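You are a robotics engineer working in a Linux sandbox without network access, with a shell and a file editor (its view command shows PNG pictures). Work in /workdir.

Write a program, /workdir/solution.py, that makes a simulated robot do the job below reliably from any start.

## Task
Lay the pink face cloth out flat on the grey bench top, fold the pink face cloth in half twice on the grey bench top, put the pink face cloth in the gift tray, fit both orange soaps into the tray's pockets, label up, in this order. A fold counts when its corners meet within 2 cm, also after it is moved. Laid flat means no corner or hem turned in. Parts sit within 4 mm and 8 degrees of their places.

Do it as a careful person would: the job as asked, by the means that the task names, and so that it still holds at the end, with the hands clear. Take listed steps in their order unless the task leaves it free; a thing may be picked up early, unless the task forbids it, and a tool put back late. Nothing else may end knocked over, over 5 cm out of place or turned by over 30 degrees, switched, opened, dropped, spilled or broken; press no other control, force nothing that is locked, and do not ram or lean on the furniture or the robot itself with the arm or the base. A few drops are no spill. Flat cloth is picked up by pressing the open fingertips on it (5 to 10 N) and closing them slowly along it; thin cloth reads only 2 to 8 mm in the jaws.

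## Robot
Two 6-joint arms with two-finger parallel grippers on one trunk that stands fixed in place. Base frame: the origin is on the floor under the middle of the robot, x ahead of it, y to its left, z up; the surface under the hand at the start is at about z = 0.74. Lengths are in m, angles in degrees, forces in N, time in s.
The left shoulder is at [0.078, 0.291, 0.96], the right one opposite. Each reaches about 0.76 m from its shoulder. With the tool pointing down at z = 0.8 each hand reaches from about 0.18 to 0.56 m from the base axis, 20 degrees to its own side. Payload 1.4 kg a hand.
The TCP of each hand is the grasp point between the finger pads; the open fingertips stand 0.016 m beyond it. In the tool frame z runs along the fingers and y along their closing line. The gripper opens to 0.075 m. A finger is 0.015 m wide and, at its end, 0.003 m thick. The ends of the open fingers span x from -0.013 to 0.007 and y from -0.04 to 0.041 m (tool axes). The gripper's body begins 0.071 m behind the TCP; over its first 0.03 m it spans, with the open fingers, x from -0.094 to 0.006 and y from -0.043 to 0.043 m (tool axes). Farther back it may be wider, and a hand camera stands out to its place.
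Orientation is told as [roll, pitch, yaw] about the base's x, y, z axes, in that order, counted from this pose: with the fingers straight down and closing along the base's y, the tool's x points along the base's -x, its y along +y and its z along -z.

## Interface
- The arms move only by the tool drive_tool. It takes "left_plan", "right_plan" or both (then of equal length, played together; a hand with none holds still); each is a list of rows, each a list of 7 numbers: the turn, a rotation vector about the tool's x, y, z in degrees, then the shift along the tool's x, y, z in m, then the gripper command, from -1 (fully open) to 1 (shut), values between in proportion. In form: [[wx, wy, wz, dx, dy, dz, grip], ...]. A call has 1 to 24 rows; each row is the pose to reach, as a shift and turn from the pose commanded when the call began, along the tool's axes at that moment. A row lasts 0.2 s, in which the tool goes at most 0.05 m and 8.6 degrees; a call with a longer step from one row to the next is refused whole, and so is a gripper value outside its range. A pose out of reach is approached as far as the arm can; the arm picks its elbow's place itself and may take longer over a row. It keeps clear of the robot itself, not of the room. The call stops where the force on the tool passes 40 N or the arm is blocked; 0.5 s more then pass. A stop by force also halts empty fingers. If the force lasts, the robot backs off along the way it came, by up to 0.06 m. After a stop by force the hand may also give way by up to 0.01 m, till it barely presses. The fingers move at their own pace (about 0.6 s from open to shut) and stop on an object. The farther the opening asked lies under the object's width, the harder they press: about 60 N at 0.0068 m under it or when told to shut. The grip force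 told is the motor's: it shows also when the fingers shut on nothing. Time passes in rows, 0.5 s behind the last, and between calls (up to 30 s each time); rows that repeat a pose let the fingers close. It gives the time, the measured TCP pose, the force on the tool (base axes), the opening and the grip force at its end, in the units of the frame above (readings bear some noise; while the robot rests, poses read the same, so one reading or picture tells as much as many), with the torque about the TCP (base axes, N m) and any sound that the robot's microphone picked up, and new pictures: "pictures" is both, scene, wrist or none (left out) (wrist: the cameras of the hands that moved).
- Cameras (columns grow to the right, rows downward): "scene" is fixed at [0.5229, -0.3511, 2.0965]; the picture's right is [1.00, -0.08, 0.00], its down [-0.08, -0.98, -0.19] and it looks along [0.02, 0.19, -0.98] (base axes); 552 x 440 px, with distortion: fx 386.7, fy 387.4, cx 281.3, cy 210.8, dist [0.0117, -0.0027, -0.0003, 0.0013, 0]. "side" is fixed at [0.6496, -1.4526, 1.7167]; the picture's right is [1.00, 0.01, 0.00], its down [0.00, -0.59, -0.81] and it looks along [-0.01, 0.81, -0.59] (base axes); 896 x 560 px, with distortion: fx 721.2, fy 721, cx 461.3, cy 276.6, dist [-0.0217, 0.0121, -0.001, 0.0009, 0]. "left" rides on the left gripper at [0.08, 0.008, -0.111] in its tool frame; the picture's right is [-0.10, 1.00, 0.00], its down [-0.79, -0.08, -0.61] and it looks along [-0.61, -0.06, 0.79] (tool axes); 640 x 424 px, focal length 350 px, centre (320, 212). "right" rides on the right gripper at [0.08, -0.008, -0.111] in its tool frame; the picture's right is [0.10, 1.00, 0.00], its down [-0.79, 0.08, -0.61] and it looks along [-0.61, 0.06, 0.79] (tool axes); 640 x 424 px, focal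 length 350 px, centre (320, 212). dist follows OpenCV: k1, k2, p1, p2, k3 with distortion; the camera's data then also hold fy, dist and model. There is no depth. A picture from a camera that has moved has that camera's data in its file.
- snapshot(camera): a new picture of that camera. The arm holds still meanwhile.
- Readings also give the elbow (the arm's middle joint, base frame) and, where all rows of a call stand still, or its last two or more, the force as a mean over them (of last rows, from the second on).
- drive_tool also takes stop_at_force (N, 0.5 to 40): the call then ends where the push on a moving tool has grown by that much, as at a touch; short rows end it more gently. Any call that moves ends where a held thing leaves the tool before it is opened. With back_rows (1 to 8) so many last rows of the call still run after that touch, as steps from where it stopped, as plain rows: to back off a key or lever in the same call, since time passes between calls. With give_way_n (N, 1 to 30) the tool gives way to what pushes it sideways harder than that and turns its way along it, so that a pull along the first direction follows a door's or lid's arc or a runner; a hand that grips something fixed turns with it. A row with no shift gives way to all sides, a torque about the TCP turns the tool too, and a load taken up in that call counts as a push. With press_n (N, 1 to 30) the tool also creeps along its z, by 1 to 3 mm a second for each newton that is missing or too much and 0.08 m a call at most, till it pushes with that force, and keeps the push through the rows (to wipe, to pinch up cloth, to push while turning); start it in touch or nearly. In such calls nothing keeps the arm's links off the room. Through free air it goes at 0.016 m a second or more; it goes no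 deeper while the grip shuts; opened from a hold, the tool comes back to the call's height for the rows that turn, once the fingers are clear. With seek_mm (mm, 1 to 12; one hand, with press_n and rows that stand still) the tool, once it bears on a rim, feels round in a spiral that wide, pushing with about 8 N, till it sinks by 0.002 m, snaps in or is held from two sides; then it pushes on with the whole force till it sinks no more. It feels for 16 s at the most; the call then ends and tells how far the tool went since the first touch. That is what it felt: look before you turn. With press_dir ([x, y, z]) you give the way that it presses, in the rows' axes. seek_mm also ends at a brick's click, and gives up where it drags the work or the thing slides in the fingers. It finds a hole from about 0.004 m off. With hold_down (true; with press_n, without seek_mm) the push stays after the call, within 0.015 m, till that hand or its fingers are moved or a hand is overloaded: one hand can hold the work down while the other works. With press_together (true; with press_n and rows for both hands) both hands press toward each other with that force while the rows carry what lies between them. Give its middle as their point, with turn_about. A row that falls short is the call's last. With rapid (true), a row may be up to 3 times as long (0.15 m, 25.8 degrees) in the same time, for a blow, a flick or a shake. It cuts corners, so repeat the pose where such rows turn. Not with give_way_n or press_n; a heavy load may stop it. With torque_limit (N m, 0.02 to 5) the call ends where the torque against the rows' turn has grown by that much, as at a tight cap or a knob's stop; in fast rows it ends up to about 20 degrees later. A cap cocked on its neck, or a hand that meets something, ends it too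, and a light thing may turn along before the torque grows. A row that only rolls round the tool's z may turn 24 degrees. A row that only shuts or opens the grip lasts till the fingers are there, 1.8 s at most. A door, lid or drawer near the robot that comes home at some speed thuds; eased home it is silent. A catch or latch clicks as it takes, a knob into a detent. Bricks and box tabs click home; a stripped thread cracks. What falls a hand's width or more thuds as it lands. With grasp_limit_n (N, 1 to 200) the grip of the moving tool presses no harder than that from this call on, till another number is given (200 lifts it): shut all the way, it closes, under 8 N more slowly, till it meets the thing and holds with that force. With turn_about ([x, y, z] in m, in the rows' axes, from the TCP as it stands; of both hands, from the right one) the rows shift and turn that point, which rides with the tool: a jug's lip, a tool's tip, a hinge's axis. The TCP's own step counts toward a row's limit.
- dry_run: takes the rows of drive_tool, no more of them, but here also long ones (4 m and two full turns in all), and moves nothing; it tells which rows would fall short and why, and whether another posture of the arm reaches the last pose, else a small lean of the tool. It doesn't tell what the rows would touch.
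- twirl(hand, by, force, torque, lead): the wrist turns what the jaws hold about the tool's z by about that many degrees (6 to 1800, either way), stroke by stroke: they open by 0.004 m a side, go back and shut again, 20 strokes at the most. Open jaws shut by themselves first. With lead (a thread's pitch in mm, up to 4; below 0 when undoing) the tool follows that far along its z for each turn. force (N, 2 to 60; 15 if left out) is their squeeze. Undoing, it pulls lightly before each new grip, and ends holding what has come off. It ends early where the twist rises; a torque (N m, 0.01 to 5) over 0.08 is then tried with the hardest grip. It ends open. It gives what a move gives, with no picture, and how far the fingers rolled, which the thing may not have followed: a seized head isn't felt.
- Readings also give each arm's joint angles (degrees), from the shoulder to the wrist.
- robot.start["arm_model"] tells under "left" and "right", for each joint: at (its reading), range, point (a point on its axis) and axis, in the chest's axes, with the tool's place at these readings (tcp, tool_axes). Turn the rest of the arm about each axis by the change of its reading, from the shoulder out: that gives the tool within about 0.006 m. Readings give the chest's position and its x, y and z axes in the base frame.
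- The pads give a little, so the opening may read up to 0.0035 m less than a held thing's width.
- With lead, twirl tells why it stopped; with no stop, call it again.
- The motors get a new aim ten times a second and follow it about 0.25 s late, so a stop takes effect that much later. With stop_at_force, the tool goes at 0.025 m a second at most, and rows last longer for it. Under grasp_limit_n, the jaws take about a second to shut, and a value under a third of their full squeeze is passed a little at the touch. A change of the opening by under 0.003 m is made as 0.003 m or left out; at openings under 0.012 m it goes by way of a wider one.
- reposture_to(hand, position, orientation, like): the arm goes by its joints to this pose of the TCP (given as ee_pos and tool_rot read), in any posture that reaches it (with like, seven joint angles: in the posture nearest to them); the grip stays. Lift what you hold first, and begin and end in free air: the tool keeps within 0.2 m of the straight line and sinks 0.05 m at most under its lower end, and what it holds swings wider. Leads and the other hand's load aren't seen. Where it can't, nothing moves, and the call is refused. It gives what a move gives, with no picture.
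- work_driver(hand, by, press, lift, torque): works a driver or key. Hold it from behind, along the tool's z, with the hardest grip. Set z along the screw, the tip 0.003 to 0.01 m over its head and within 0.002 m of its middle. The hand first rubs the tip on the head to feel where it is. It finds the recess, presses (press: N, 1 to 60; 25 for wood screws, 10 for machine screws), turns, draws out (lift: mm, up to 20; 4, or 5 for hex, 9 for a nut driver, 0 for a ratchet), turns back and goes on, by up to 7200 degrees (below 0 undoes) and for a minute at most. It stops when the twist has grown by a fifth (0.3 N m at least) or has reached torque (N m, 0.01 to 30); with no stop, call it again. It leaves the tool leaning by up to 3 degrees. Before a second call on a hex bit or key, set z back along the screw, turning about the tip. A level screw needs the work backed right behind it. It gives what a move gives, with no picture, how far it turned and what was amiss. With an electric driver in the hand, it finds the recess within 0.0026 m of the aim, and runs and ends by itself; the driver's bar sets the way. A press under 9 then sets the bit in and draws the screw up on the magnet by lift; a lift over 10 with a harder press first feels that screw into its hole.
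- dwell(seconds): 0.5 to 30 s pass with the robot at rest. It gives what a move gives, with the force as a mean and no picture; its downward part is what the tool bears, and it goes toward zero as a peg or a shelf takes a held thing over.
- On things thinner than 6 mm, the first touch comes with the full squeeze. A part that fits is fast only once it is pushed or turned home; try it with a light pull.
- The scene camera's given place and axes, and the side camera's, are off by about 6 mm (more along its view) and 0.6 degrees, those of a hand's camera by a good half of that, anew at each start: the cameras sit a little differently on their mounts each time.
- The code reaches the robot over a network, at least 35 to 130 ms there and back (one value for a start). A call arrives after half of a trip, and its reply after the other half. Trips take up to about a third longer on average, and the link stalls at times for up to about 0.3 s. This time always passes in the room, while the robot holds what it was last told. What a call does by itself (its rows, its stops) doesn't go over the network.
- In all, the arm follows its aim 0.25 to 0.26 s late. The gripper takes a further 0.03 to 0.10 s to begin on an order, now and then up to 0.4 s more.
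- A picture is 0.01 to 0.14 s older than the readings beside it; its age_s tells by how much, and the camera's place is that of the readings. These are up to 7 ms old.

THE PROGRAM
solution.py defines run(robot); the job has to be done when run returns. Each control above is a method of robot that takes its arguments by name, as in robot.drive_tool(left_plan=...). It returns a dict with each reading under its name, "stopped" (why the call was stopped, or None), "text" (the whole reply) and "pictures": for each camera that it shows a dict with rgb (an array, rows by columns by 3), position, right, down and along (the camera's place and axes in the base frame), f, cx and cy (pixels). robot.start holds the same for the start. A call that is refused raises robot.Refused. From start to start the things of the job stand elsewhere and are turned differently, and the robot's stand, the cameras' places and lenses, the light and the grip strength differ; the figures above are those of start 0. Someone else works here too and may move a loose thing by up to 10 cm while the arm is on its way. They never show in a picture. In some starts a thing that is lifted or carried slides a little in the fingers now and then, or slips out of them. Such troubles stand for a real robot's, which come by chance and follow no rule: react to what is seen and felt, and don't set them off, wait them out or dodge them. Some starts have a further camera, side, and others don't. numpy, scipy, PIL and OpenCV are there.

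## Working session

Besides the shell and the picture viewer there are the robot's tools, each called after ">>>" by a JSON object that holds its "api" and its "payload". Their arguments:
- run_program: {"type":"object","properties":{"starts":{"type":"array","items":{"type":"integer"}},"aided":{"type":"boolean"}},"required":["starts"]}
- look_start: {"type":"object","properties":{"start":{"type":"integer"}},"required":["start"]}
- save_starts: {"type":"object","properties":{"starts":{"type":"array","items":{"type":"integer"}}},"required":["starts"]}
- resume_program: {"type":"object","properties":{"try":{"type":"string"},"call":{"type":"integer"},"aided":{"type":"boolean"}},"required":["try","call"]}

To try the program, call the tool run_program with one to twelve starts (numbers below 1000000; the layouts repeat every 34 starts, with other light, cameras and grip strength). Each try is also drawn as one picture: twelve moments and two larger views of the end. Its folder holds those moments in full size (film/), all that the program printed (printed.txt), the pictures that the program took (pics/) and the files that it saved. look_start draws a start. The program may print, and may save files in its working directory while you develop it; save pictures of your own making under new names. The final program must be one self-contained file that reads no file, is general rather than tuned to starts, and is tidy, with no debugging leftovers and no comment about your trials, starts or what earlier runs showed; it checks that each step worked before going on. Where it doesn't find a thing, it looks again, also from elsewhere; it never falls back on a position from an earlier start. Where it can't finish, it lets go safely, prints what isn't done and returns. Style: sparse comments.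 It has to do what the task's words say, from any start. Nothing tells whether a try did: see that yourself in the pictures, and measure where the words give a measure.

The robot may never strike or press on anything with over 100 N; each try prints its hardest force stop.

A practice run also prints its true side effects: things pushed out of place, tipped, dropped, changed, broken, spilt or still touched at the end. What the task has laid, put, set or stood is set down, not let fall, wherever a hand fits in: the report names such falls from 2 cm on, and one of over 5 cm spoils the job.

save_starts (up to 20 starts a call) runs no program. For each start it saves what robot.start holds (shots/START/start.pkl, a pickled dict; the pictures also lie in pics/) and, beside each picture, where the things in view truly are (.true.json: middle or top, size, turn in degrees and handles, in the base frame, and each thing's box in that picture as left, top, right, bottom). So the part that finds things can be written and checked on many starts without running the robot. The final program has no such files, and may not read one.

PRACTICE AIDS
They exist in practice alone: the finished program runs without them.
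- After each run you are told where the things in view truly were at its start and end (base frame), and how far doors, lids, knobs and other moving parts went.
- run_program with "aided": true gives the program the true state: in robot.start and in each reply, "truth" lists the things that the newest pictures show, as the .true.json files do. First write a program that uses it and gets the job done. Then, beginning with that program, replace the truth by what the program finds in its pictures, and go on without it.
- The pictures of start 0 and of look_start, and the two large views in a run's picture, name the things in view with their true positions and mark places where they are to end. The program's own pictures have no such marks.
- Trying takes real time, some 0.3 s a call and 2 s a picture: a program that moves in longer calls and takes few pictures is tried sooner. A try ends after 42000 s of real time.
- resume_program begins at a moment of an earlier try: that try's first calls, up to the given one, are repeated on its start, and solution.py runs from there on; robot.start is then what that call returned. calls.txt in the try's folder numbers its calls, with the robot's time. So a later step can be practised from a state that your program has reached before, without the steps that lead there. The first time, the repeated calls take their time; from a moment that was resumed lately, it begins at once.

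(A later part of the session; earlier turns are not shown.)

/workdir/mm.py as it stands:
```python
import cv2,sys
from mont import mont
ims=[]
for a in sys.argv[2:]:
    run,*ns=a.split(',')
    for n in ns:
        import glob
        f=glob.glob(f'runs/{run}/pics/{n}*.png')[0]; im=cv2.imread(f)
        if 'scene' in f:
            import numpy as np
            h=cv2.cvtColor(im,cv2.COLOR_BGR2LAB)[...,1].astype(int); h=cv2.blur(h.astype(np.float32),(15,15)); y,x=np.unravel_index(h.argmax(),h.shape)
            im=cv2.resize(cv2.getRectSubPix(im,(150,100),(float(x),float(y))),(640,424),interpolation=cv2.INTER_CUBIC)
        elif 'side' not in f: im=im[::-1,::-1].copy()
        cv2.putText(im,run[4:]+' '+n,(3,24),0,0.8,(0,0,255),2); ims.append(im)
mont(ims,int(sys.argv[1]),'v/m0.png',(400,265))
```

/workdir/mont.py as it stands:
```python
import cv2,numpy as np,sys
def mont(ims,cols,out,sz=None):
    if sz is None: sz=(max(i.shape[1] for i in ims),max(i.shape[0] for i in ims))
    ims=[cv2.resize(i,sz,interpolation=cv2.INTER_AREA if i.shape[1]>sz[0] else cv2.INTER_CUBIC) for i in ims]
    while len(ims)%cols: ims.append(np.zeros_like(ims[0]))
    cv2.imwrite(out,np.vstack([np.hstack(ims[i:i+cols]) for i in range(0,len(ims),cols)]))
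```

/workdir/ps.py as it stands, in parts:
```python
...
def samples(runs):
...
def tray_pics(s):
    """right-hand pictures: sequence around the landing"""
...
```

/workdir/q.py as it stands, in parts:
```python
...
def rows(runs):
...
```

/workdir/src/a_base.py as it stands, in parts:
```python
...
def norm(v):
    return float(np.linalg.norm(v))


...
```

>>> {"api": "run_program", "payload": {"starts": [706,707,708,709,710,711,712,713,715,716,718,720], "aided": true}}

```text
start 706: the program ran to its end; ended at 401 s after 280 calls; force stops 0; side effects: none; picture: runs/068_start706/film.png
truly, at the start (base frame, m): pink face cloth middle [0.571, 0.231, 0.758], its own corners [[0.551, 0.254, 0.743], [0.446, 0.227, 0.745], [0.48, 0.222, 0.762], [0.642, 0.149, 0.743]], 35% lying open; grey bench top top [0.545, -0.18, 0.74], turned -90.0 degrees; gift tray top [0.415, -0.39, 0.745], turned 76.0 degrees; wooden gift tray middle [0.422, -0.36, 0.756], turned 76.0 degrees; lemongrass guest soap middle [0.237, -0.279, 0.754], turned -95.0 degrees; lemongrass guest soap middle [0.231, -0.356, 0.754], turned -95.0 degrees; white soap tray middle [0.234, -0.317, 0.744], turned -95.0 degrees
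truly, at the end (base frame, m): pink face cloth middle [0.42, -0.415, 0.761], its own corners [[0.473, -0.489, 0.761], [0.468, -0.475, 0.767], [0.47, -0.483, 0.748], [0.461, -0.491, 0.748]], 26% lying open; grey bench top top [0.545, -0.18, 0.74], turned -90.0 degrees; gift tray top [0.415, -0.39, 0.745], turned 75.0 degrees; wooden gift tray middle [0.423, -0.36, 0.756], turned 75.0 degrees; lemongrass guest soap middle [0.404, -0.252, 0.771], turned -15.0 degrees; lemongrass guest soap middle [0.493, -0.275, 0.771], turned -15.0 degrees; white soap tray middle [0.234, -0.317, 0.744], turned -95.0 degrees

start 707: the program ran to its end; ended at 307 s after 232 calls; force stops 0; side effects: none; picture: runs/068_start707/film.png
truly, at the start (base frame, m): pink face cloth middle [0.587, 0.232, 0.757], its own corners [[0.579, 0.258, 0.743], [0.461, 0.209, 0.75], [0.521, 0.136, 0.751], [0.679, 0.175, 0.743]], 41% lying open; grey bench top top [0.545, -0.18, 0.74], turned -90.0 degrees; gift tray top [0.47, -0.244, 0.745], turned -113.0 degrees; wooden gift tray middle [0.458, -0.272, 0.756], turned -113.0 degrees; lemongrass guest soap middle [0.231, -0.26, 0.754], turned -83.0 degrees; lemongrass guest soap middle [0.241, -0.337, 0.754], turned -83.0 degrees; white soap tray middle [0.236, -0.299, 0.744], turned -83.0 degrees
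truly, at the end (base frame, m): pink face cloth middle [0.467, -0.271, 0.76], its own corners [[0.505, -0.34, 0.766], [0.503, -0.356, 0.756], [0.503, -0.359, 0.748], [0.493, -0.344, 0.748]], 26% lying open; grey bench top top [0.545, -0.18, 0.74], turned -90.0 degrees; gift tray top [0.47, -0.244, 0.745], turned -113.0 degrees; wooden gift tray middle [0.458, -0.272, 0.756], turned -113.0 degrees; lemongrass guest soap middle [0.378, -0.346, 0.771], turned 157.0 degrees; lemongrass guest soap middle [0.461, -0.382, 0.771], turned 157.0 degrees; white soap tray middle [0.236, -0.299, 0.744], turned -83.0 degrees

start 708: the program ran to its end; ended at 395 s after 289 calls; force stops 0; side effects: none; picture: runs/068_start708/film.png
truly, at the start (base frame, m): pink face cloth middle [0.611, 0.4, 0.758], its own corners [[0.602, 0.425, 0.743], [0.483, 0.389, 0.745], [0.523, 0.35, 0.76], [0.685, 0.327, 0.743]], 38% lying open; grey bench top top [0.645, -0.03, 0.74], turned -90.0 degrees; gift tray top [0.567, -0.256, 0.745], turned 106.0 degrees; wooden gift tray middle [0.558, -0.226, 0.756], turned 106.0 degrees; lemongrass guest soap middle [0.345, -0.107, 0.754], turned -92.0 degrees; lemongrass guest soap middle [0.342, -0.185, 0.754], turned -92.0 degrees; white soap tray middle [0.344, -0.146, 0.744], turned -92.0 degrees
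truly, at the end (base frame, m): pink face cloth middle [0.554, -0.273, 0.758], its own corners [[0.526, -0.353, 0.775], [0.519, -0.353, 0.77], [0.518, -0.352, 0.75], [0.529, -0.353, 0.748]], 26% lying open; grey bench top top [0.645, -0.03, 0.74], turned -90.0 degrees; gift tray top [0.568, -0.256, 0.745], turned 107.0 degrees; wooden gift tray middle [0.559, -0.227, 0.756], turned 107.0 degrees; lemongrass guest soap middle [0.488, -0.144, 0.771], turned 17.0 degrees; lemongrass guest soap middle [0.575, -0.117, 0.771], turned -163.0 degrees; white soap tray middle [0.344, -0.146, 0.744], turned -92.0 degrees

start 709: the program ran to its end; ended at 342 s after 244 calls; force stops 0; side effects: none; picture: runs/068_start709/film.png
truly, at the start (base frame, m): pink face cloth middle [0.549, 0.19, 0.758], its own corners [[0.549, 0.216, 0.742], [0.422, 0.211, 0.745], [0.452, 0.161, 0.76], [0.607, 0.104, 0.743]], 39% lying open; grey bench top top [0.545, -0.23, 0.74], turned -90.0 degrees; gift tray top [0.42, -0.467, 0.745], turned 90.0 degrees; wooden gift tray middle [0.42, -0.436, 0.756], turned 90.0 degrees; lemongrass guest soap middle [0.249, -0.308, 0.754], turned -114.0 degrees; lemongrass guest soap middle [0.217, -0.379, 0.754], turned -114.0 degrees; white soap tray middle [0.233, -0.344, 0.744], turned -114.0 degrees
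truly, at the end (base frame, m): pink face cloth middle [0.424, -0.497, 0.76], its own corners [[0.488, -0.542, 0.772], [0.484, -0.558, 0.773], [0.483, -0.562, 0.769], [0.486, -0.557, 0.748]], 25% lying open; grey bench top top [0.545, -0.23, 0.74], turned -90.0 degrees; gift tray top [0.42, -0.468, 0.745], turned 90.0 degrees; wooden gift tray middle [0.42, -0.437, 0.756], turned 90.0 degrees; lemongrass guest soap middle [0.468, -0.338, 0.771], turned 0.0 degrees; lemongrass guest soap middle [0.375, -0.337, 0.771], turned 0.0 degrees; white soap tray middle [0.233, -0.344, 0.744], turned -114.0 degrees

start 710: the program ran to its end; ended at 314 s after 232 calls; force stops 0; side effects: none; picture: runs/068_start710/film.png
truly, at the start (base frame, m): pink face cloth middle [0.565, 0.276, 0.757], its own corners [[0.559, 0.306, 0.743], [0.438, 0.279, 0.747], [0.476, 0.211, 0.751], [0.64, 0.2, 0.743]], 41% lying open; grey bench top top [0.545, -0.18, 0.74], turned -90.0 degrees; gift tray top [0.459, -0.402, 0.745], turned 103.0 degrees; wooden gift tray middle [0.452, -0.372, 0.756], turned 103.0 degrees; lemongrass guest soap middle [0.229, -0.265, 0.754], turned -77.0 degrees; lemongrass guest soap middle [0.246, -0.341, 0.754], turned -77.0 degrees; white soap tray middle [0.238, -0.303, 0.744], turned -77.0 degrees
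truly, at the end (base frame, m): pink face cloth middle [0.467, -0.417, 0.761], its own corners [[0.534, -0.444, 0.771], [0.541, -0.457, 0.758], [0.547, -0.45, 0.748], [0.542, -0.44, 0.748]], 24% lying open; grey bench top top [0.545, -0.18, 0.74], turned -90.0 degrees; gift tray top [0.459, -0.403, 0.745], turned 103.0 degrees; wooden gift tray middle [0.452, -0.372, 0.756], turned 103.0 degrees; lemongrass guest soap middle [0.475, -0.264, 0.771], turned 13.0 degrees; lemongrass guest soap middle [0.384, -0.286, 0.771], turned 13.0 degrees; white soap tray middle [0.238, -0.303, 0.744], turned -77.0 degrees

start 711: the program ran to its end; ended at 335 s after 257 calls; force stops 0; side effects: none; picture: runs/068_start711/film.png
truly, at the start (base frame, m): pink face cloth middle [0.588, 0.396, 0.757], its own corners [[0.589, 0.424, 0.743], [0.459, 0.42, 0.745], [0.491, 0.345, 0.756], [0.653, 0.316, 0.743]], 40% lying open; grey bench top top [0.545, -0.03, 0.74], turned -90.0 degrees; gift tray top [0.466, -0.112, 0.745], turned -106.0 degrees; wooden gift tray middle [0.458, -0.142, 0.756], turned -106.0 degrees; lemongrass guest soap middle [0.251, -0.133, 0.754], turned -98.0 degrees; lemongrass guest soap middle [0.24, -0.21, 0.754], turned -98.0 degrees; white soap tray middle [0.246, -0.171, 0.744], turned -98.0 degrees
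truly, at the end (base frame, m): pink face cloth middle [0.474, -0.127, 0.763], its own corners [[0.54, -0.183, 0.768], [0.535, -0.198, 0.752], [0.532, -0.193, 0.749], [0.528, -0.183, 0.748]], 24% lying open; grey bench top top [0.545, -0.03, 0.74], turned -90.0 degrees; gift tray top [0.466, -0.113, 0.745], turned -106.0 degrees; wooden gift tray middle [0.458, -0.142, 0.756], turned -106.0 degrees; lemongrass guest soap middle [0.386, -0.227, 0.771], turned 164.0 degrees; lemongrass guest soap middle [0.475, -0.251, 0.771], turned 164.0 degrees; white soap tray middle [0.246, -0.171, 0.744], turned -98.0 degrees

start 712: the program ran to its end; ended at 338 s after 258 calls; force stops 0; side effects: none; picture: runs/068_start712/film.png
truly, at the start (base frame, m): pink face cloth middle [0.489, 0.306, 0.755], its own corners [[0.485, 0.336, 0.742], [0.363, 0.337, 0.748], [0.398, 0.206, 0.743], [0.558, 0.219, 0.743]], 48% lying open; grey bench top top [0.545, -0.13, 0.74], turned -90.0 degrees; gift tray top [0.511, -0.253, 0.745], turned 162.0 degrees; wooden gift tray middle [0.481, -0.243, 0.756], turned 162.0 degrees; lemongrass guest soap middle [0.251, -0.226, 0.754], turned -94.0 degrees; lemongrass guest soap middle [0.246, -0.304, 0.754], turned -94.0 degrees; white soap tray middle [0.248, -0.265, 0.744], turned -94.0 degrees
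truly, at the end (base frame, m): pink face cloth middle [0.516, -0.27, 0.761], its own corners [[0.555, -0.338, 0.767], [0.557, -0.352, 0.754], [0.561, -0.347, 0.748], [0.567, -0.335, 0.748]], 25% lying open; grey bench top top [0.545, -0.13, 0.74], turned -90.0 degrees; gift tray top [0.511, -0.253, 0.745], turned 162.0 degrees; wooden gift tray middle [0.481, -0.243, 0.756], turned 162.0 degrees; lemongrass guest soap middle [0.4, -0.169, 0.771], turned -107.0 degrees; lemongrass guest soap middle [0.372, -0.258, 0.771], turned -107.0 degrees; white soap tray middle [0.248, -0.265, 0.744], turned -94.0 degrees

start 713: the program ran to its end; ended at 368 s after 279 calls; force stops 0; side effects: none; picture: runs/068_start713/film.png
truly, at the start (base frame, m): pink face cloth middle [0.558, 0.271, 0.756], its own corners [[0.548, 0.295, 0.743], [0.43, 0.263, 0.745], [0.481, 0.191, 0.752], [0.643, 0.202, 0.743]], 40% lying open; grey bench top top [0.545, -0.13, 0.74], turned -90.0 degrees; gift tray top [0.461, -0.246, 0.745], turned -119.0 degrees; wooden gift tray middle [0.445, -0.273, 0.756], turned -119.0 degrees; lemongrass guest soap middle [0.232, -0.236, 0.754], turned -103.0 degrees; lemongrass guest soap middle [0.214, -0.312, 0.754], turned -103.0 degrees; white soap tray middle [0.223, -0.274, 0.744], turned -103.0 degrees
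truly, at the end (base frame, m): pink face cloth middle [0.446, -0.261, 0.761], its own corners [[0.48, -0.331, 0.767], [0.479, -0.347, 0.758], [0.474, -0.347, 0.748], [0.475, -0.336, 0.748]], 25% lying open; grey bench top top [0.545, -0.13, 0.74], turned -90.0 degrees; gift tray top [0.46, -0.247, 0.745], turned -119.0 degrees; wooden gift tray middle [0.445, -0.274, 0.756], turned -119.0 degrees; lemongrass guest soap middle [0.437, -0.384, 0.771], turned 151.0 degrees; lemongrass guest soap middle [0.356, -0.337, 0.771], turned 151.0 degrees; white soap tray middle [0.223, -0.274, 0.744], turned -103.0 degrees

start 715: the program ran to its end; ended at 394 s after 282 calls; force stops 0; side effects: none; picture: runs/068_start715/film.png
truly, at the start (base frame, m): pink face cloth middle [0.524, 0.221, 0.757], its own corners [[0.512, 0.242, 0.743], [0.402, 0.179, 0.75], [0.479, 0.116, 0.748], [0.617, 0.178, 0.743]], 40% lying open; grey bench top top [0.545, -0.18, 0.74], turned -90.0 degrees; gift tray top [0.403, -0.284, 0.745], turned -84.0 degrees; wooden gift tray middle [0.407, -0.315, 0.756], turned -84.0 degrees; lemongrass guest soap middle [0.24, -0.281, 0.754], turned -90.0 degrees; lemongrass guest soap middle [0.24, -0.359, 0.754], turned -90.0 degrees; white soap tray middle [0.24, -0.32, 0.744], turned -90.0 degrees
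truly, at the end (base frame, m): pink face cloth middle [0.407, -0.301, 0.761], its own corners [[0.482, -0.321, 0.764], [0.48, -0.344, 0.761], [0.48, -0.344, 0.752], [0.474, -0.34, 0.748]], 24% lying open; grey bench top top [0.545, -0.18, 0.74], turned -90.0 degrees; gift tray top [0.404, -0.284, 0.745], turned -83.0 degrees; wooden gift tray middle [0.407, -0.315, 0.756], turned -83.0 degrees; lemongrass guest soap middle [0.373, -0.42, 0.771], turned -174.0 degrees; lemongrass guest soap middle [0.464, -0.41, 0.771], turned -174.0 degrees; white soap tray middle [0.24, -0.32, 0.744], turned -90.0 degrees

start 716: the program ran to its end; ended at 317 s after 236 calls; force stops 0; side effects: none; picture: runs/068_start716/film.png
truly, at the start (base frame, m): pink face cloth middle [0.692, 0.328, 0.758], its own corners [[0.685, 0.354, 0.743], [0.561, 0.329, 0.745], [0.607, 0.318, 0.764], [0.762, 0.249, 0.743]], 36% lying open; grey bench top top [0.595, -0.13, 0.74], turned -90.0 degrees; gift tray top [0.57, -0.204, 0.745], turned 169.0 degrees; wooden gift tray middle [0.54, -0.198, 0.756], turned 169.0 degrees; lemongrass guest soap middle [0.282, -0.235, 0.754], turned -97.0 degrees; lemongrass guest soap middle [0.273, -0.313, 0.754], turned -97.0 degrees; white soap tray middle [0.277, -0.274, 0.744], turned -97.0 degrees
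truly, at the end (base frame, m): pink face cloth middle [0.578, -0.231, 0.76], its own corners [[0.628, -0.298, 0.768], [0.62, -0.309, 0.757], [0.63, -0.308, 0.75], [0.621, -0.3, 0.748]], 25% lying open; grey bench top top [0.595, -0.13, 0.74], turned -90.0 degrees; gift tray top [0.57, -0.204, 0.745], turned 169.0 degrees; wooden gift tray middle [0.54, -0.198, 0.756], turned 169.0 degrees; lemongrass guest soap middle [0.45, -0.133, 0.771], turned -101.0 degrees; lemongrass guest soap middle [0.433, -0.225, 0.771], turned -101.0 degrees; white soap tray middle [0.277, -0.274, 0.744], turned -97.0 degrees

start 718: the program ran to its end; ended at 295 s after 232 calls; force stops 0; side effects: none; picture: runs/068_start718/film.png
truly, at the start (base frame, m): pink face cloth middle [0.625, 0.208, 0.755], its own corners [[0.624, 0.241, 0.742], [0.502, 0.246, 0.746], [0.527, 0.112, 0.743], [0.686, 0.118, 0.743]], 48% lying open; grey bench top top [0.545, -0.18, 0.74], turned -90.0 degrees; gift tray top [0.438, -0.208, 0.745], turned -79.0 degrees; wooden gift tray middle [0.444, -0.238, 0.756], turned -79.0 degrees; lemongrass guest soap middle [0.237, -0.267, 0.754], turned -87.0 degrees; lemongrass guest soap middle [0.24, -0.345, 0.754], turned -87.0 degrees; white soap tray middle [0.239, -0.306, 0.744], turned -87.0 degrees
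truly, at the end (base frame, m): pink face cloth middle [0.445, -0.226, 0.759], its own corners [[0.519, -0.259, 0.77], [0.519, -0.275, 0.759], [0.531, -0.269, 0.751], [0.522, -0.263, 0.748]], 26% lying open; grey bench top top [0.545, -0.18, 0.74], turned -90.0 degrees; gift tray top [0.438, -0.208, 0.745], turned -79.0 degrees; wooden gift tray middle [0.444, -0.238, 0.756], turned -79.0 degrees; lemongrass guest soap middle [0.508, -0.327, 0.771], turned -169.0 degrees; lemongrass guest soap middle [0.418, -0.345, 0.771], turned -168.0 degrees; white soap tray middle [0.239, -0.306, 0.744], turned -87.0 degrees

start 720: the program ran to its end; ended at 336 s after 256 calls; force stops 0; side effects: none; picture: runs/068_start720/film.png
truly, at the start (base frame, m): pink face cloth middle [0.563, 0.284, 0.758], its own corners [[0.553, 0.309, 0.742], [0.437, 0.252, 0.745], [0.486, 0.219, 0.762], [0.647, 0.232, 0.743]], 38% lying open; grey bench top top [0.545, -0.18, 0.74], turned -90.0 degrees; gift tray top [0.489, -0.25, 0.745], turned -167.0 degrees; wooden gift tray middle [0.459, -0.257, 0.756], turned -167.0 degrees; lemongrass guest soap middle [0.235, -0.226, 0.754], turned -102.0 degrees; lemongrass guest soap middle [0.219, -0.302, 0.754], turned -102.0 degrees; white soap tray middle [0.227, -0.264, 0.744], turned -102.0 degrees
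truly, at the end (base frame, m): pink face cloth middle [0.501, -0.272, 0.761], its own corners [[0.573, -0.301, 0.77], [0.575, -0.317, 0.755], [0.584, -0.31, 0.748], [0.573, -0.301, 0.748]], 25% lying open; grey bench top top [0.545, -0.18, 0.74], turned -90.0 degrees; gift tray top [0.489, -0.25, 0.745], turned -167.0 degrees; wooden gift tray middle [0.459, -0.257, 0.756], turned -167.0 degrees; lemongrass guest soap middle [0.35, -0.237, 0.771], turned -76.0 degrees; lemongrass guest soap middle [0.373, -0.326, 0.771], turned -77.0 degrees; white soap tray middle [0.227, -0.264, 0.744], turned -102.0 degrees
```

```bash
cd /workdir; python3 q.py 068; grep -h END runs/068_*/log.txt | cut -c1-150
```

```text
068_706 f1  -3 -13  16 -17 |f2 -14   1 -11  -1  -6  17 m18 |d   5   6   6  -3  14 -14 M17 |held  -4   1 -22   2 -16  14 w11.6 ez6 ar0.265 -:level right 
068_707 f1  10  -8  18 -14 |f2  -7 -12  -5 -11   7   3 m21 |d  -3  -2  -3  -2   1 -12 M19 |held   0 -12 -14 -11 -17  -2 w10.9 ez5 ar0.262
068_708 f1  -6 -18   0 -19 |f2 -17   7 -13   7  -4   5 m18 |d   7  -3   3  -5   1  -4 M11 |held  -2   6 -23   7 -16   3 w9.2 ez3 ar0.267
068_709 f1  -3 -15   5 -17 |f2 -13   4 -10   9   1  13 m16 |d   8  -1   9  -7  14 -15 M21 |held   0   0 -15   7  -6   4 w10.6 ez3 ar0.251 W:stopped in r
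068_710 f1   0 -16   8 -19 |f2 -16  -1 -17   7  -6  17 m21 |d   5  -2   1  -2   4  -8 M17 |held  -5  -4 -11   1 -21   9 w10.6 ez8 ar0.236 -:level right 
068_711 f1   3  -7  -3 -13 |f2  -6  -3  -6  -3  10   3 m17 |d  -2  -4  -6  -8  -6 -14 M17 |held   1  -8  -6  -9  -2  -6 w9.9 ez11 ar0.238 -:level right  W:again
068_712 f1  -2 -15  10 -13 |f2 -14   0 -16   2   1  21 m26 |d   2   2  -2   2  -7 -10 M19 |held  -2   0  -8   2 -10  12 w11.0 ez4 ar0.251
068_713 f1   4  -9  15 -15 |f2  -7  -4  -7  -1   7  14 m22 |d  -3  -1   0  -8   0 -16 M17 |held  -6  -5 -16  -1 -11   4 w11.5 ez7 ar0.252 -:stopped in r 1:again 2:thin 0.0058
068_715 f1   4 -12   3 -11 |f2 -12  -4  -8  -2   7  -2 m18 |d   9  -2   4  -4  12  -7 M24 |held  -3  -5 -11   0  -8  -3 w11.3 ez12 ar0.232
068_716 f1   7 -13   7 -14 |f2 -11  -8 -12  -1  -1   6 m17 |d   5  -3   3   0   4 -12 M14 |held  -7  -8 -11   1 -23   4 w11.3 ez3 ar0.260
068_718 f1   6 -14   9 -15 |f2 -13  -6 -13   9  -1  10 m20 |d   6  -2   2  -4   5  -8 M16 |held  -4  -8  -9   8 -15  10 w11.2 ez9 ar0.261
068_720 f1   7  -9  10 -15 |f2 -10  -8 -11   5   3  11 m23 |d  -1  -1  -5  -3  -3 -11 M16 |held   8 -15  -4  -4  -8   0 w10.9 ez10 ar0.249 -:level right  1:level right  1:again 1:again
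f1   [2.2, -12.4, 8.2, -15.2] [4.8, 3.3, 6.1, 2.3]
f2   [-11.7, -2.8, -10.8, 1.7, 1.5, 9.8] [3.4, 5.2, 3.6, 5.7, 5.2, 6.6]
d    [3.2, -1.1, 1.0, -3.7, 3.2, -10.9] [4.2, 2.6, 4.3, 2.9, 6.8, 3.5]
fin  [-8.5, -3.9, -9.8, -2.0, 4.8, -1.1] [2.6, 6.3, 5.0, 6.2, 7.0, 6.6]
bed  [-92.8, 49.7, -80.2, 67.8] [5.4, 7.0, 8.9, 7.4]
fin CD [-14.5  -0.9] [3.6 4.4] CB [-1.2  1.9] [3.6 6.9] ok 10 of 12
END 400.6 true [0.1 0.6 0. ] 0 0 true [ 0.6 -0.2  0. ] 0 0 tray [0.423, -0.36] 75.0
END 306.8 true [1.5 0.6 0. ] 0 0 true [-0.5 -0.1  0. ] 0 0 tray [0.458, -0.272] -113.0
END 394.7 true [-2.6 -0.1  0. ] 0 0 true [-1.3 -0.5  0. ] 0 0 tray [0.559, -0.227] 107.0
END 342.3 true [-1.8  1.   0. ] 0 0 true [-1.2  0.   0. ] 0 0 tray [0.42, -0.437] 90.0
END 314.0 true [-0.5 -0.1  0. ] 0 0 true [0.7 0.9 0. ] 0 0 tray [0.452, -0.372] 103.0
END 334.8 true [ 0.4 -1.6  0. ] 0 0 true [ 0.2 -0.1  0. ] 0 0 tray [0.458, -0.142] -106.0
END 337.7 true [0.9 0.1 0. ] 1 0 true [1.7 1.  0. ] 1 0 tray [0.481, -0.243] 162.0
END 368.2 true [ 0.1 -0.1  0. ] 0 0 true [-1.1  1.8  0. ] 0 0 tray [0.445, -0.274] -119.0
END 394.1 true [-0.3 -0.1  0. ] -1 0 true [-1.2 -1.2  0. ] -1 0 tray [0.407, -0.315] -83.0
END 316.9 true [-0.4 -0.7  0. ] 0 0 true [0.7 0.1 0. ] 0 0 tray [0.54, -0.198] 169.0
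END 294.9 true [-0.4  0.4  0. ] 0 0 true [ 0.3 -0.1  0. ] 1 0 tray [0.444, -0.238] -79.0
END 335.6 true [ 2.2 -1.7  0. ] 1 0 true [1.7 0.7 0. ] -0 0 tray [0.459, -0.257] -167.0
```

```bash
cd /workdir && python3 q.py 062 | cut -c1-150; python3 q.py 063 | cut -c1-80;  python3 q.py 056 057 058 | cut -c1-130
```

```text
062_681 f1  |f2 
062_682 f1   2 -14   7 -17 |f2 -14  -2 -12   0  -6   5 m14 |d   3   2  -2  -1  -1  -2 M14 |held  -4   0 -11  -1 -22   6 w9.4 ez4 ar0.270
062_684 f1   8 -11   3 -12 |f2 -12  -8  -8  -3  -2   3 m14 |d  -7  -4  -9  -8 -10  -9 M23 |held  -5  -6 -24  -4 -20   5 w10.8 ez9 ar0.256
062_686 f1   0 -15   6 -16 |f2 -14  -1 -15   8   5  10 m22 |d   0  -2  -7  -4 -13  -3 M22 |held   2  -8  -4   0  -3   0 w10.8 ez8 ar0.248 -:level righ
062_688 f1  -5 -15  12 -18 |f2 -13   6 -10   8   1  12 m16 |d   8  -7   8  -5  13 -10 M19 |held  -2   2 -11   7 -11  10 w10.5 ez3 ar0.267
062_690 f1   6  -7   9 -17 |f2  -8  -6  -9  -4   0  -2 m10 |d  -8  -6 -12  -3 -16  -4 M22 |held  -8  -6 -15  -2 -23  -5 w10.8 ez10 ar0.250
062_693 f1   1 -11   2 -18 |f2 -12  -2 -19   9  15   4 m34 |d  17 -24  10 -24  -8 -22 M27 |held   7  -6   7   5  10  -2 w8.8 ez7 ar0.242 -:stopped in 
062_694 f1   1 -15   3 -23 |f2 -12   0  -8   4   1   5 m14 |d   3  -1  -6  -4   3  -9 M18 |held  -5   0 -13   5 -15   1 w11.1 ez2 ar0.256
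062_696 f1  -2 -15  12 -20 |f2 -14   3 -10   1   1   8 m15 |d  10  -4 -13  -8 -16 -15 M24 |held  -1   0 -16   0 -10   1 w12.0 ez4 ar0.253
062_700 f1   0 -13  11 -20 |f2 -11   0 -13   6  -1  12 m16 |d   2   0  -7  -4 -11  -8 M20 |held  -5  -1 -10   6 -19   8 w11.0 ez4 ar0.225 1:again
062_703 f1   4  -8  15 -18 |f2  -8  -5 -10  -3   6  13 m22 |d   0  -3  -3  -4 -12 -11 M15 |held  -6  -3 -14   0 -10   9 w11.5 ez7 ar0.238 2:again
062_707 f1  -3 -14   3 -17 |f2 -15   3 -12   3  -3   5 m15 |d   1  -8  -6  -9  -5 -16 M19 |held  -5   1 -23   9 -17   5 w11.6 ez5 ar0.253
f1   [1.1, -12.5, 7.5, -17.8] [3.7, 2.8, 4.3, 2.6]
f2   [-12.1, -1.1, -11.5, 2.6, 1.5, 6.8] [2.2, 4.0, 3.1, 4.6, 5.3, 4.4]
d    [2.6, -5.2, -4.3, -6.7, -6.9, -9.9] [6.8, 6.6, 7.0, 5.9, 8.5, 5.7]
fin  [-9.5, -6.3, -15.7, -4.1, -5.4, -3.1] [6.3, 7.6, 6.0, 5.8, 9.2, 7.1]
bed  [-55.5, 91.6, -80.2, 77.6] [13.0, 9.4, 8.1, 9.9]
fin CD [-10.4  -1. ] [4.5 4. ] CB [-6.3  2.2] [6.2 4.3] ok 6 of 12
056_108 f1  -8 -10  -4 -13 |f2  -9   8  -8  17   4   8 m19 |d  -3   1  -7  -4   1  -5 M22 |held  -1   5 -20  17  -8   4 w10.1 ez12
056_110 f1  -7 -16  -4 -17 |f2 -15   9 -10   0   0  -4 m19 |d  11  -3   5  -3   7  -9 M22 |held   1   6 -20   2 -11  -6 w10.5 ez1 
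056_113 f1 -11 -16   1 -16 |f2 -16  10 -12  10  -8  13 m19 |d   6   0   4  -6   3  -9 M14 |held   3   7 -18   9 -13  10 w10.4 ez1 
056_122 f1   1  -2   4  -9 |f2  -2  -1  -6   5  10   6 m16 |d  -6   0  -5  -2  -4 -10 M18 |held  -2  -4  -7   1  -7  -2 w10.9 ez4 
056_129 f1   1  -6   7 -11 |f2  -6   1  -6   3  10   5 m16 |d  -5   1  -6   3  -7  -4 M16 |held  -6   1 -13   3 -15   3 w10.2 ez7 
056_131 f1 -12 -12  -9 -13 |f2 -11  11 -11  24   0  14 m26 |d   0  -1  -3   1  -1  -4 M29 |held   0   8  -7  21 -14   9 w10.1 ez6 
056_137 f1  -6 -11  10 -16 |f2 -10   4 -13  10   7  11 m20 |d  -4  -2  -3  -3  -5  -7 M18 |held   5  -2   0   6  -1   7 w11.1 ez11
056_138 f1  -9 -18   8 -18 |f2 -12   6 -21   3  -8  10 m21 |d   1   5   7   2  -2  -5 M15 |held  -1   8 -11   8 -25  14 w10.7 ez4 
056_140 f1   1 -14   6 -12 |f2 -10  -1  -8   1   5  10 m19 |d   0  -2  -4  -3  -3  -7 M14 |held  -2  -3  -7  -1  -6   7 w11.3 ez8 
056_205 f1   0  -3  -1 -13 |f2  -2  -2  -2   1  12  -7 m16 |d  -5  -3  -5  -4   1  -4 M22 |held  -6  -1 -16   4 -10  -2 w11.8 ez10
056_206 f1  -9 -13  -5 -11 |f2 -10   8 -35   7 -16  -4 m36 |d -22 -16 -26 -17 -25 -17 M62 |held  -2   8   1   6 -11  -5 w8.6 ez5 a
056_214 f1   1  -9   5 -12 |f2  -9   0  -8  -3   3  -2 m12 |d  -6   3  -8   2  -7  -3 M16 |held   1  -4  -6  -8  -6  -6 w11.3 ez9 
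057_110 f1  -3 -16   4 -13 |f2 -14   4 -11   8  -1   9 m14 |d   2   1   3  -3   7 -11 M19 |held   2  -2  -7   4  -6  -3 w10.4 ez4 
057_131 f1 -12 -18   2 -19 |f2 -18  10 -15  16  -7  18 m21 |d  12  -2   6   1   5  -9 M19 |held   4   7 -16  15  -9   9 w9.9 ez4 a
057_341 f1   2 -10   2 -15 |f2  -8  -3  -7   1   4   3 m14 |d  -2   0  -5  -1  -3  -8 M14 |held  -5  -2 -13   0 -20   2 w11.0 ez12
057_342 f1   1 -12  -2  -6 |f2  -9  -3 -12   6  -1  19 m23 |d -21   5 -30   4 -30  -3 M43 |held  -1   0 -11   8 -13  10 w10.4 ez3 
057_344 f1   6  -5   0 -11 |f2  -4  -5  -2  -1  12   0 m17 |d  -1   0  -3  -2   1 -11 M19 |held  -5  -6 -16   0 -19  -2 w12.7 ez8 
057_346 f1   0 -12  -2 -17 |f2 -11   1  -9   0   5  -1 m16 |d  -4  -1  -9   4  -7  -1 M18 |held  -6   1 -15   3 -18   4 w11.2 ez9 
057_348 f1  -5 -12  -2 -14 |f2 -11   5 -10  14   1   7 m17 |d   7  -3  -1  -3   3  -8 M19 |held  -2   2  -7  11 -13   5 w10.5 ez2 
057_350 f1   1 -10  10 -16 |f2 -10  -1 -13   3   7   6 m20 |d  -1   1   2   0 -10  -5 M11 |held  -5  -2 -11   2 -17   6 w11.2 ez8 
057_351 f1  -1 -14   8 -16 |f2 -14  -2 -10  -5  -4   3 m14 |d   4   2  -3   2  -4  -2 M13 |held  -5  -1 -25   3 -22   7 w11.7 ez2 
057_360 f1   1 -12   4 -14 |f2 -11  -2 -12   3   2  11 m18 |d   0   2  -1   0   1 -10 M16 |held  -2  -4  -7   0  -7   2 w10.5 ez5 
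057_367 f1  -5 -14   4 -12 |f2 -12   4  -9   4   2   5 m14 |d   1   1   0  -1   6  -9 M21 |held  -7   4 -16   6 -15   3 w9.6 ez6 a
057_369 f1  -5 -13  -1 -15 |f2 -12   4 -12  11   1   8 m16 |d   5   0   1   0   5  -7 M20 |held  -5   4 -10  13 -16   6 w10.4 ez6 
058_216 f1   6 -13  12 -15 |f2 -13  -6 -12  -1   1   9 m21 |d   2   0   2  -6   3 -11 M16 |held  -5  -5 -24   0 -14   8 w10.8 ez11
058_217 f1   2 -15   7 -19 |f2 -13  -1 -14   0  -5  10 m14 |d   6  -6   5  -5   9 -15 M13 |held  -3  -3 -10  -4 -24   4 w10.9 ez5 
058_218 f1  -6 -23  10 -22 |f2 -23   6 -20  11  -7  22 m24 |d  -2  -1  -1  -8   6 -21 M25 |held   3   1  -2   6  -2  10 w9.2 ez2 a
058_219 f1  -2 -16  13 -17 |f2 -15   2 -13   4   2  10 m19 |d  -9  -2 -15  -1 -15  -4 M28 |held   5  -7   2  -5   4   3 w10.9 ez7 
058_220 f1  -4 -19   3 -21 |f2 -18   5 -14   4  -7   7 m18 |d  -1  -3 -11  -2 -16  -7 M25 |held  -2   2 -22   8 -19   5 w10.3 ez5 
058_221 f1   8 -11 -10 -13 |f2 -10  -5  -9  -2   3   2 m15 |d   3  -8  -2  -7   2 -14 M16 |held  -1  -8  -8  -3  -5  -2 w10.8 ez10
058_222 f1  |f2  -:SHAKE left [ -:SHAKE left [ -:SHAKE left [
058_223 f1   5  -8  18 -17 |f2  -7  -6 -10  -2   4  20 m28 |d   1  -3  -5  -4  -6 -10 M20 |held  -4  -4 -11  -5 -13  15 w10.7 ez7 
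058_224 f1   2 -15   8 -20 |f2 -15  -1 -13   6  -3  13 m18 |d   2   3  -4   2  -6  -2 M19 |held   0  -5  -5   2 -11   7 w10.9 ez3 
058_225 f1   5 -10  16 -13 |f2  -8  -6 -10  -5   7   9 m23 |d   0   0  -4   1  -7  -6 M15 |held  -7  -6 -14  -4 -19   9 w10.7 ez6 
058_226 f1 -11 -18  14 -24 |f2 -18  10 -13   0 -13  15 m21 |d  -1  -4  -2  -7  -4 -12 M20 |held  -1  10 -16  -1 -16  11 w8.9 ez6 a
058_227 f1   3  -9   3 -19 |f2  -8   0  -8   1   4   1 m13 |d   2  -3   0  -3   1  -8 M14 |held  -3  -5  -8   0 -10   0 w10.9 ez6 
f1   [-1.9, -12.4, 4.4, -15.5] [5.5, 4.6, 6.5, 3.4]
f2   [-11.4, 1.8, -10.6, 4.3, 1.3, 7.6] [4.5, 5.0, 4.0, 6.6, 6.1, 6.5]
d    [0.5, -0.8, -2.2, -1.8, -1.4, -7.8] [4.6, 2.6, 4.9, 3.1, 6.1, 4.1]
fin  [-10.9, 0.9, -12.8, 2.5, -0.1, -0.2] [5.0, 5.7, 5.0, 7.2, 7.8, 6.2]
bed  [-73.7, 71.9, -69.5, 81.2] [10.4, 10.2, 11.0, 11.7]
fin CD [-12.7   2.7] [5.4 6.6] CB [-1.9  1.5] [3.  5.3] ok 25 of 36Traceback (most recent call last):
  File "/workdir/q.py", line 26, in <module>
    if 'stow' in c: print(c['name'],'f1',f(c['f1']),'|f2',f(c['fold2']),f"m{c['fold2m']:.0f}",'|d',f(c['stow']-c['fold2']),f"M{c['stowm']:.0f}",'|held',f(c['held']),f"w{c['w']:.1f} ez{c['ez']:.0f} ar{c['bed'][4]:.3f}",*c['notes'])
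                                                                                                                                                                                                        ~~~~~~~~^^^
IndexError: list index out of range
```

```bash
cd /workdir && cat > j1.py <<'E'
import numpy as np,sys
from q import rows
from scipy.optimize import minimize
R=[c for c in rows(['056','057','058','062','063','068']) if 'fold2' in c and 'f1' in c]
R=[c for c in R if c['fold2m']<33]
new=np.array([c['name'][:3]>='062' for c in R])
F1=np.array([c['f1'] for c in R]); F2=np.array([c['fold2'] for c in R])
print(len(R),'old',F1[~new].mean(0).round(1),F2[~new].mean(0).round(1),'\nnew',F1[new].mean(0).round(1),F2[new].mean(0).round(1))
for M in (F1,F2):
    M[~new]+=M[new].mean(0)-M[~new].mean(0)
X=np.c_[np.ones(len(R)),F1-F1.mean(0)]
co=np.linalg.lstsq(X,F2,rcond=None)[0]; res=F2-X@co
np.set_printoptions(suppress=True,precision=2,linewidth=150)
print('coef rows: 1,BAu,BAv,CDu,CDv; cols Bx By Cx Cy Dx Dy\n',co); print('sd f1',F1.std(0),'sd f2',F2.std(0),'res',res.std(0)); print(np.corrcoef(np.c_[F1,res].T))
S=[c for c in R if c['name'][:3]=='068']; D=np.array([c['stow']-c['fold2'] for c in S])
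def mx(P,mode):
    P=np.concatenate([np.zeros((len(P),1,2)),P.reshape(-1,3,2)],1)
    pr=[(0,1),(1,2),(2,3),(0,3)]+([(0,2),(1,3)] if mode=='all' else [])
    return np.max([np.linalg.norm(P[:,i]-P[:,j],axis=1) for i,j in pr],0)
rng=np.random.default_rng(0); N=20000
def g(M): return rng.multivariate_normal(np.zeros(M.shape[1]),np.cov(M.T),N)
e1,e2,e3=g(F1),g(res),g(D)
def sim(x,k1=1,k2=1,k3=1,mode='all',soft=0):
    df=k1*e1+[x[0],x[2],x[1],x[2]]
    f1=F1.mean(0)+df; f2=co[0]+df@co[1:]+k2*e2+[0,0,x[3],x[4],x[3],x[4]]; fin=f2+D.mean(0)+k3*e3
    m=[np.maximum(np.linalg.norm(f1[:,:2],axis=1),np.linalg.norm(f1[:,2:],axis=1)),mx(f2,mode),mx(fin,mode)]
    if soft: return -np.mean(1/(1+np.exp(np.max(m[soft-1:],0)-20.3)))
    return [float(np.mean(v<20.3).round(2)) for v in m+[np.maximum(m[1],m[2]),np.max(m,0)]]
print('now f1,f2,fin,f2&fin,all',sim(np.zeros(5)),sim(np.zeros(5),mode='adj'))
for soft in (2,1):
  for k in ((1,1,1),(0.5,1,1),(1,0.5,1),(1,1,0.5),(0.5,0.5,1)):
    x=minimize(lambda x:sim(x,*k,soft=soft),np.zeros(5),method='Powell',options=dict(xtol=0.1,ftol=1e-3)).x
    print(soft,k,x.round(1),sim(x,*k),sim(x,*k,mode='adj'))
E
python3 j1.py
```

```text
68 old [ -1.8 -12.4   4.2 -15.2] [-11.3   1.6 -10.7   4.3   1.2   7.9] 
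new [  0.9 -12.3   7.1 -15.9] [-11.7  -0.7 -11.1   3.    0.8   8.5]
coef rows: 1,BAu,BAv,CDu,CDv; cols Bx By Cx Cy Dx Dy
 [[-11.71  -0.68 -11.15   3.03   0.79   8.53]
 [  0.01  -0.94   0.05  -0.75   0.12  -0.43]
 [  0.87   0.04   0.66   0.     0.93  -0.62]
 [ -0.01  -0.1   -0.11  -0.21  -0.02   0.5 ]
 [  0.06  -0.16  -0.1    0.09   0.2    0.44]]
sd f1 [5.   3.86 6.07 3.74] sd f2 [3.75 5.12 3.35 5.77 5.46 6.02] res [1.21 1.24 2.13 3.98 3.2  4.56]
[[ 1.    0.59  0.22  0.32 -0.    0.   -0.   -0.    0.    0.  ]
 [ 0.59  1.   -0.    0.53 -0.   -0.    0.   -0.    0.   -0.  ]
 [ 0.22 -0.    1.   -0.35 -0.    0.   -0.    0.    0.    0.  ]
 [ 0.32  0.53 -0.35  1.   -0.   -0.    0.   -0.    0.   -0.  ]
 [-0.   -0.   -0.   -0.    1.   -0.12  0.12 -0.08  0.17  0.05]
 [ 0.   -0.    0.   -0.   -0.12  1.    0.21  0.07  0.12 -0.09]
 [-0.    0.   -0.    0.    0.12  0.21  1.   -0.34  0.19 -0.34]
 [-0.   -0.    0.   -0.   -0.08  0.07 -0.34  1.    0.13  0.52]
 [ 0.    0.    0.    0.    0.17  0.12  0.19  0.13  1.   -0.14]
 [ 0.   -0.    0.   -0.    0.05 -0.09 -0.34  0.52 -0.14  1.  ]]
now f1,f2,fin,f2&fin,all [0.67, 0.73, 0.63, 0.51, 0.36] [0.67, 0.86, 0.73, 0.66, 0.45]
2 (1, 1, 1) [ 0.3 -3.2 -0.6 -1.2 -1.6] [0.71, 0.84, 0.62, 0.55, 0.4] [0.71, 0.9, 0.72, 0.68, 0.49]
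2 (0.5, 1, 1) [ 0.2 -3.1 -1.6 -1.  -1.2] [0.83, 0.94, 0.71, 0.68, 0.56] [0.83, 0.98, 0.81, 0.81, 0.66]
2 (1, 0.5, 1) [ 0.7 -2.8 -0.7 -1.3 -1.1] [0.69, 0.93, 0.72, 0.68, 0.48] [0.69, 0.96, 0.8, 0.77, 0.54]
2 (1, 1, 0.5) [ 0.9 -3.3 -1.  -1.5 -2. ] [0.68, 0.85, 0.77, 0.69, 0.48] [0.68, 0.91, 0.83, 0.78, 0.53]
2 (0.5, 0.5, 1) [ 1.  -2.9 -1.7 -1.1 -0.1] [0.82, 0.99, 0.82, 0.81, 0.66] [0.82, 1.0, 0.89, 0.89, 0.73]
1 (1, 1, 1) [ 1.6 -5.8  2.3 -2.1 -0.6] [0.9, 0.85, 0.56, 0.52, 0.47] [0.9, 0.91, 0.63, 0.61, 0.55]
1 (0.5, 1, 1) [ 1.8 -5.4  0.7 -1.9 -0.5] [0.99, 0.94, 0.67, 0.65, 0.64] [0.99, 0.97, 0.74, 0.74, 0.72]
1 (1, 0.5, 1) [ 2.1 -5.4  2.2 -2.1 -0.3] [0.9, 0.95, 0.66, 0.64, 0.57] [0.9, 0.98, 0.71, 0.7, 0.62]
1 (1, 1, 0.5) [ 2.3 -5.5  2.1 -2.8 -1.1] [0.9, 0.86, 0.68, 0.63, 0.57] [0.9, 0.91, 0.72, 0.7, 0.62]
1 (0.5, 0.5, 1) [ 3.  -5.4  0.7 -1.9  0.7] [0.99, 0.99, 0.78, 0.78, 0.77] [0.99, 1.0, 0.83, 0.83, 0.82]
```

```bash
cd /workdir && grep -E "^ST|^  (pressed|slid|pat)" runs/064_start*/log.txt | cut -c1-170; python3 mm.py 4 $(for s in 709 715 712 713; do d=068_start$s; python3 - <<E
import sys; sys.path.insert(0,'.')
from ps import *
s=[x for x in samples(['068']) if x['name'].endswith('$s')][0]
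t=tray_pics(s); n=[f for f in s['fs'] if f[:-4]+'png'<t[0]][-5:-3]
print('$d,'+','.join([f.split('/')[-1][:-5] for f in n]+[f.split('/')[-1][:-4] for f in t[1:]]))
E
done)
```

```text
ST start B[-30, 1] C[-41, 9] D[-29, 15] max=43 z [8, 8, 19, 22] A [-175, -682] top 42 t=235
ST pressed B[-29, -2] C[-41, 7] D[-28, 13] max=43 z [8, 8, 19, 26] A [-172, -679] top 48 t=246
  pressed t=246 r p=[ 0.566 -0.162  0.774] e=[-10.7  -4.8   2. ] rot=[ -1. -16.  -6.] F=[4. 1. 6.] w=0.0194 ff=0.1
ST slid15,0 B[-29, -1] C[-41, 7] D[-28, 14] max=43 z [8, 8, 19, 25] A [-171, -680] top 47 t=247
  slid15,0 t=247 r p=[ 0.567 -0.159  0.776] e=[-11.  -16.3   3.8] rot=[ -3. -16.  -5.] F=[-12.  -6.   4.] w=0.0198 ff=0.5
ST slid-15,0 B[-29, -1] C[-41, 7] D[-29, 14] max=43 z [8, 8, 19, 26] A [-171, -680] top 46 t=250
  slid-15,0 t=250 r p=[ 0.568 -0.165  0.777] e=[-6.2  7.   4.9] rot=[  1. -17.  -5.] F=[8. 4. 2.] w=0.0198 ff=0.0
ST slid15,0 B[-29, -2] C[-41, 7] D[-28, 14] max=43 z [8, 8, 19, 26] A [-171, -680] top 45 t=252
  slid15,0 t=252 r p=[ 0.57  -0.156  0.777] e=[ -8.2 -13.7   4.9] rot=[ -3. -16.  -6.] F=[-15.  -6.   2.] w=0.0198 ff=0.5
ST slid0,0 B[-29, -2] C[-41, 7] D[-28, 14] max=43 z [8, 8, 19, 27] A [-171, -680] top 45 t=254
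  slid0,0 t=254 r p=[ 0.573 -0.159  0.776] e=[-3.6 -1.8  4.1] rot=[ -1. -18.  -5.] F=[8. 3. 1.] w=0.0198 ff=0.0
ST up B[-29, -1] C[-42, 9] D[-29, 15] max=44 z [8, 8, 19, 24] A [-171, -681] top 42 t=256
ST pat20,-40 B[-28, 0] C[-42, 11] D[-28, 15] max=45 z [8, 8, 18, 26] A [-173, -681] top 41 t=261
  pat20,-40 t=261 r p=[ 0.61  -0.189  0.805] e=[-2.2 -2.  -5.3] rot=[  1. -21.  -6.] F=[-2.  0. -4.] w=0.0 ff=38.3
ST pat0,-40 B[-28, 1] C[-42, 12] D[-27, 16] max=46 z [8, 8, 18, 25] A [-174, -683] top 41 t=265
  pat0,-40 t=265 r p=[ 0.606 -0.209  0.805] e=[-4. -2. -5.] rot=[  1. -21.  -6.] F=[14.  3. -1.] w=0.0 ff=39.2
ST pat-20,-40 B[-31, 2] C[-43, 12] D[-27, 15] max=47 z [8, 8, 19, 23] A [-174, -683] top 38 t=270
  pat-20,-40 t=270 r p=[ 0.607 -0.229  0.804] e=[-1.6 -1.9 -5.5] rot=[  0. -19.  -6.] F=[-1.  0. -4.] w=0.0 ff=38.2
ST end B[-31, 2] C[-43, 12] D[-27, 15] max=47 z [8, 8, 19, 23] A [-174, -683] top 38 t=277
```

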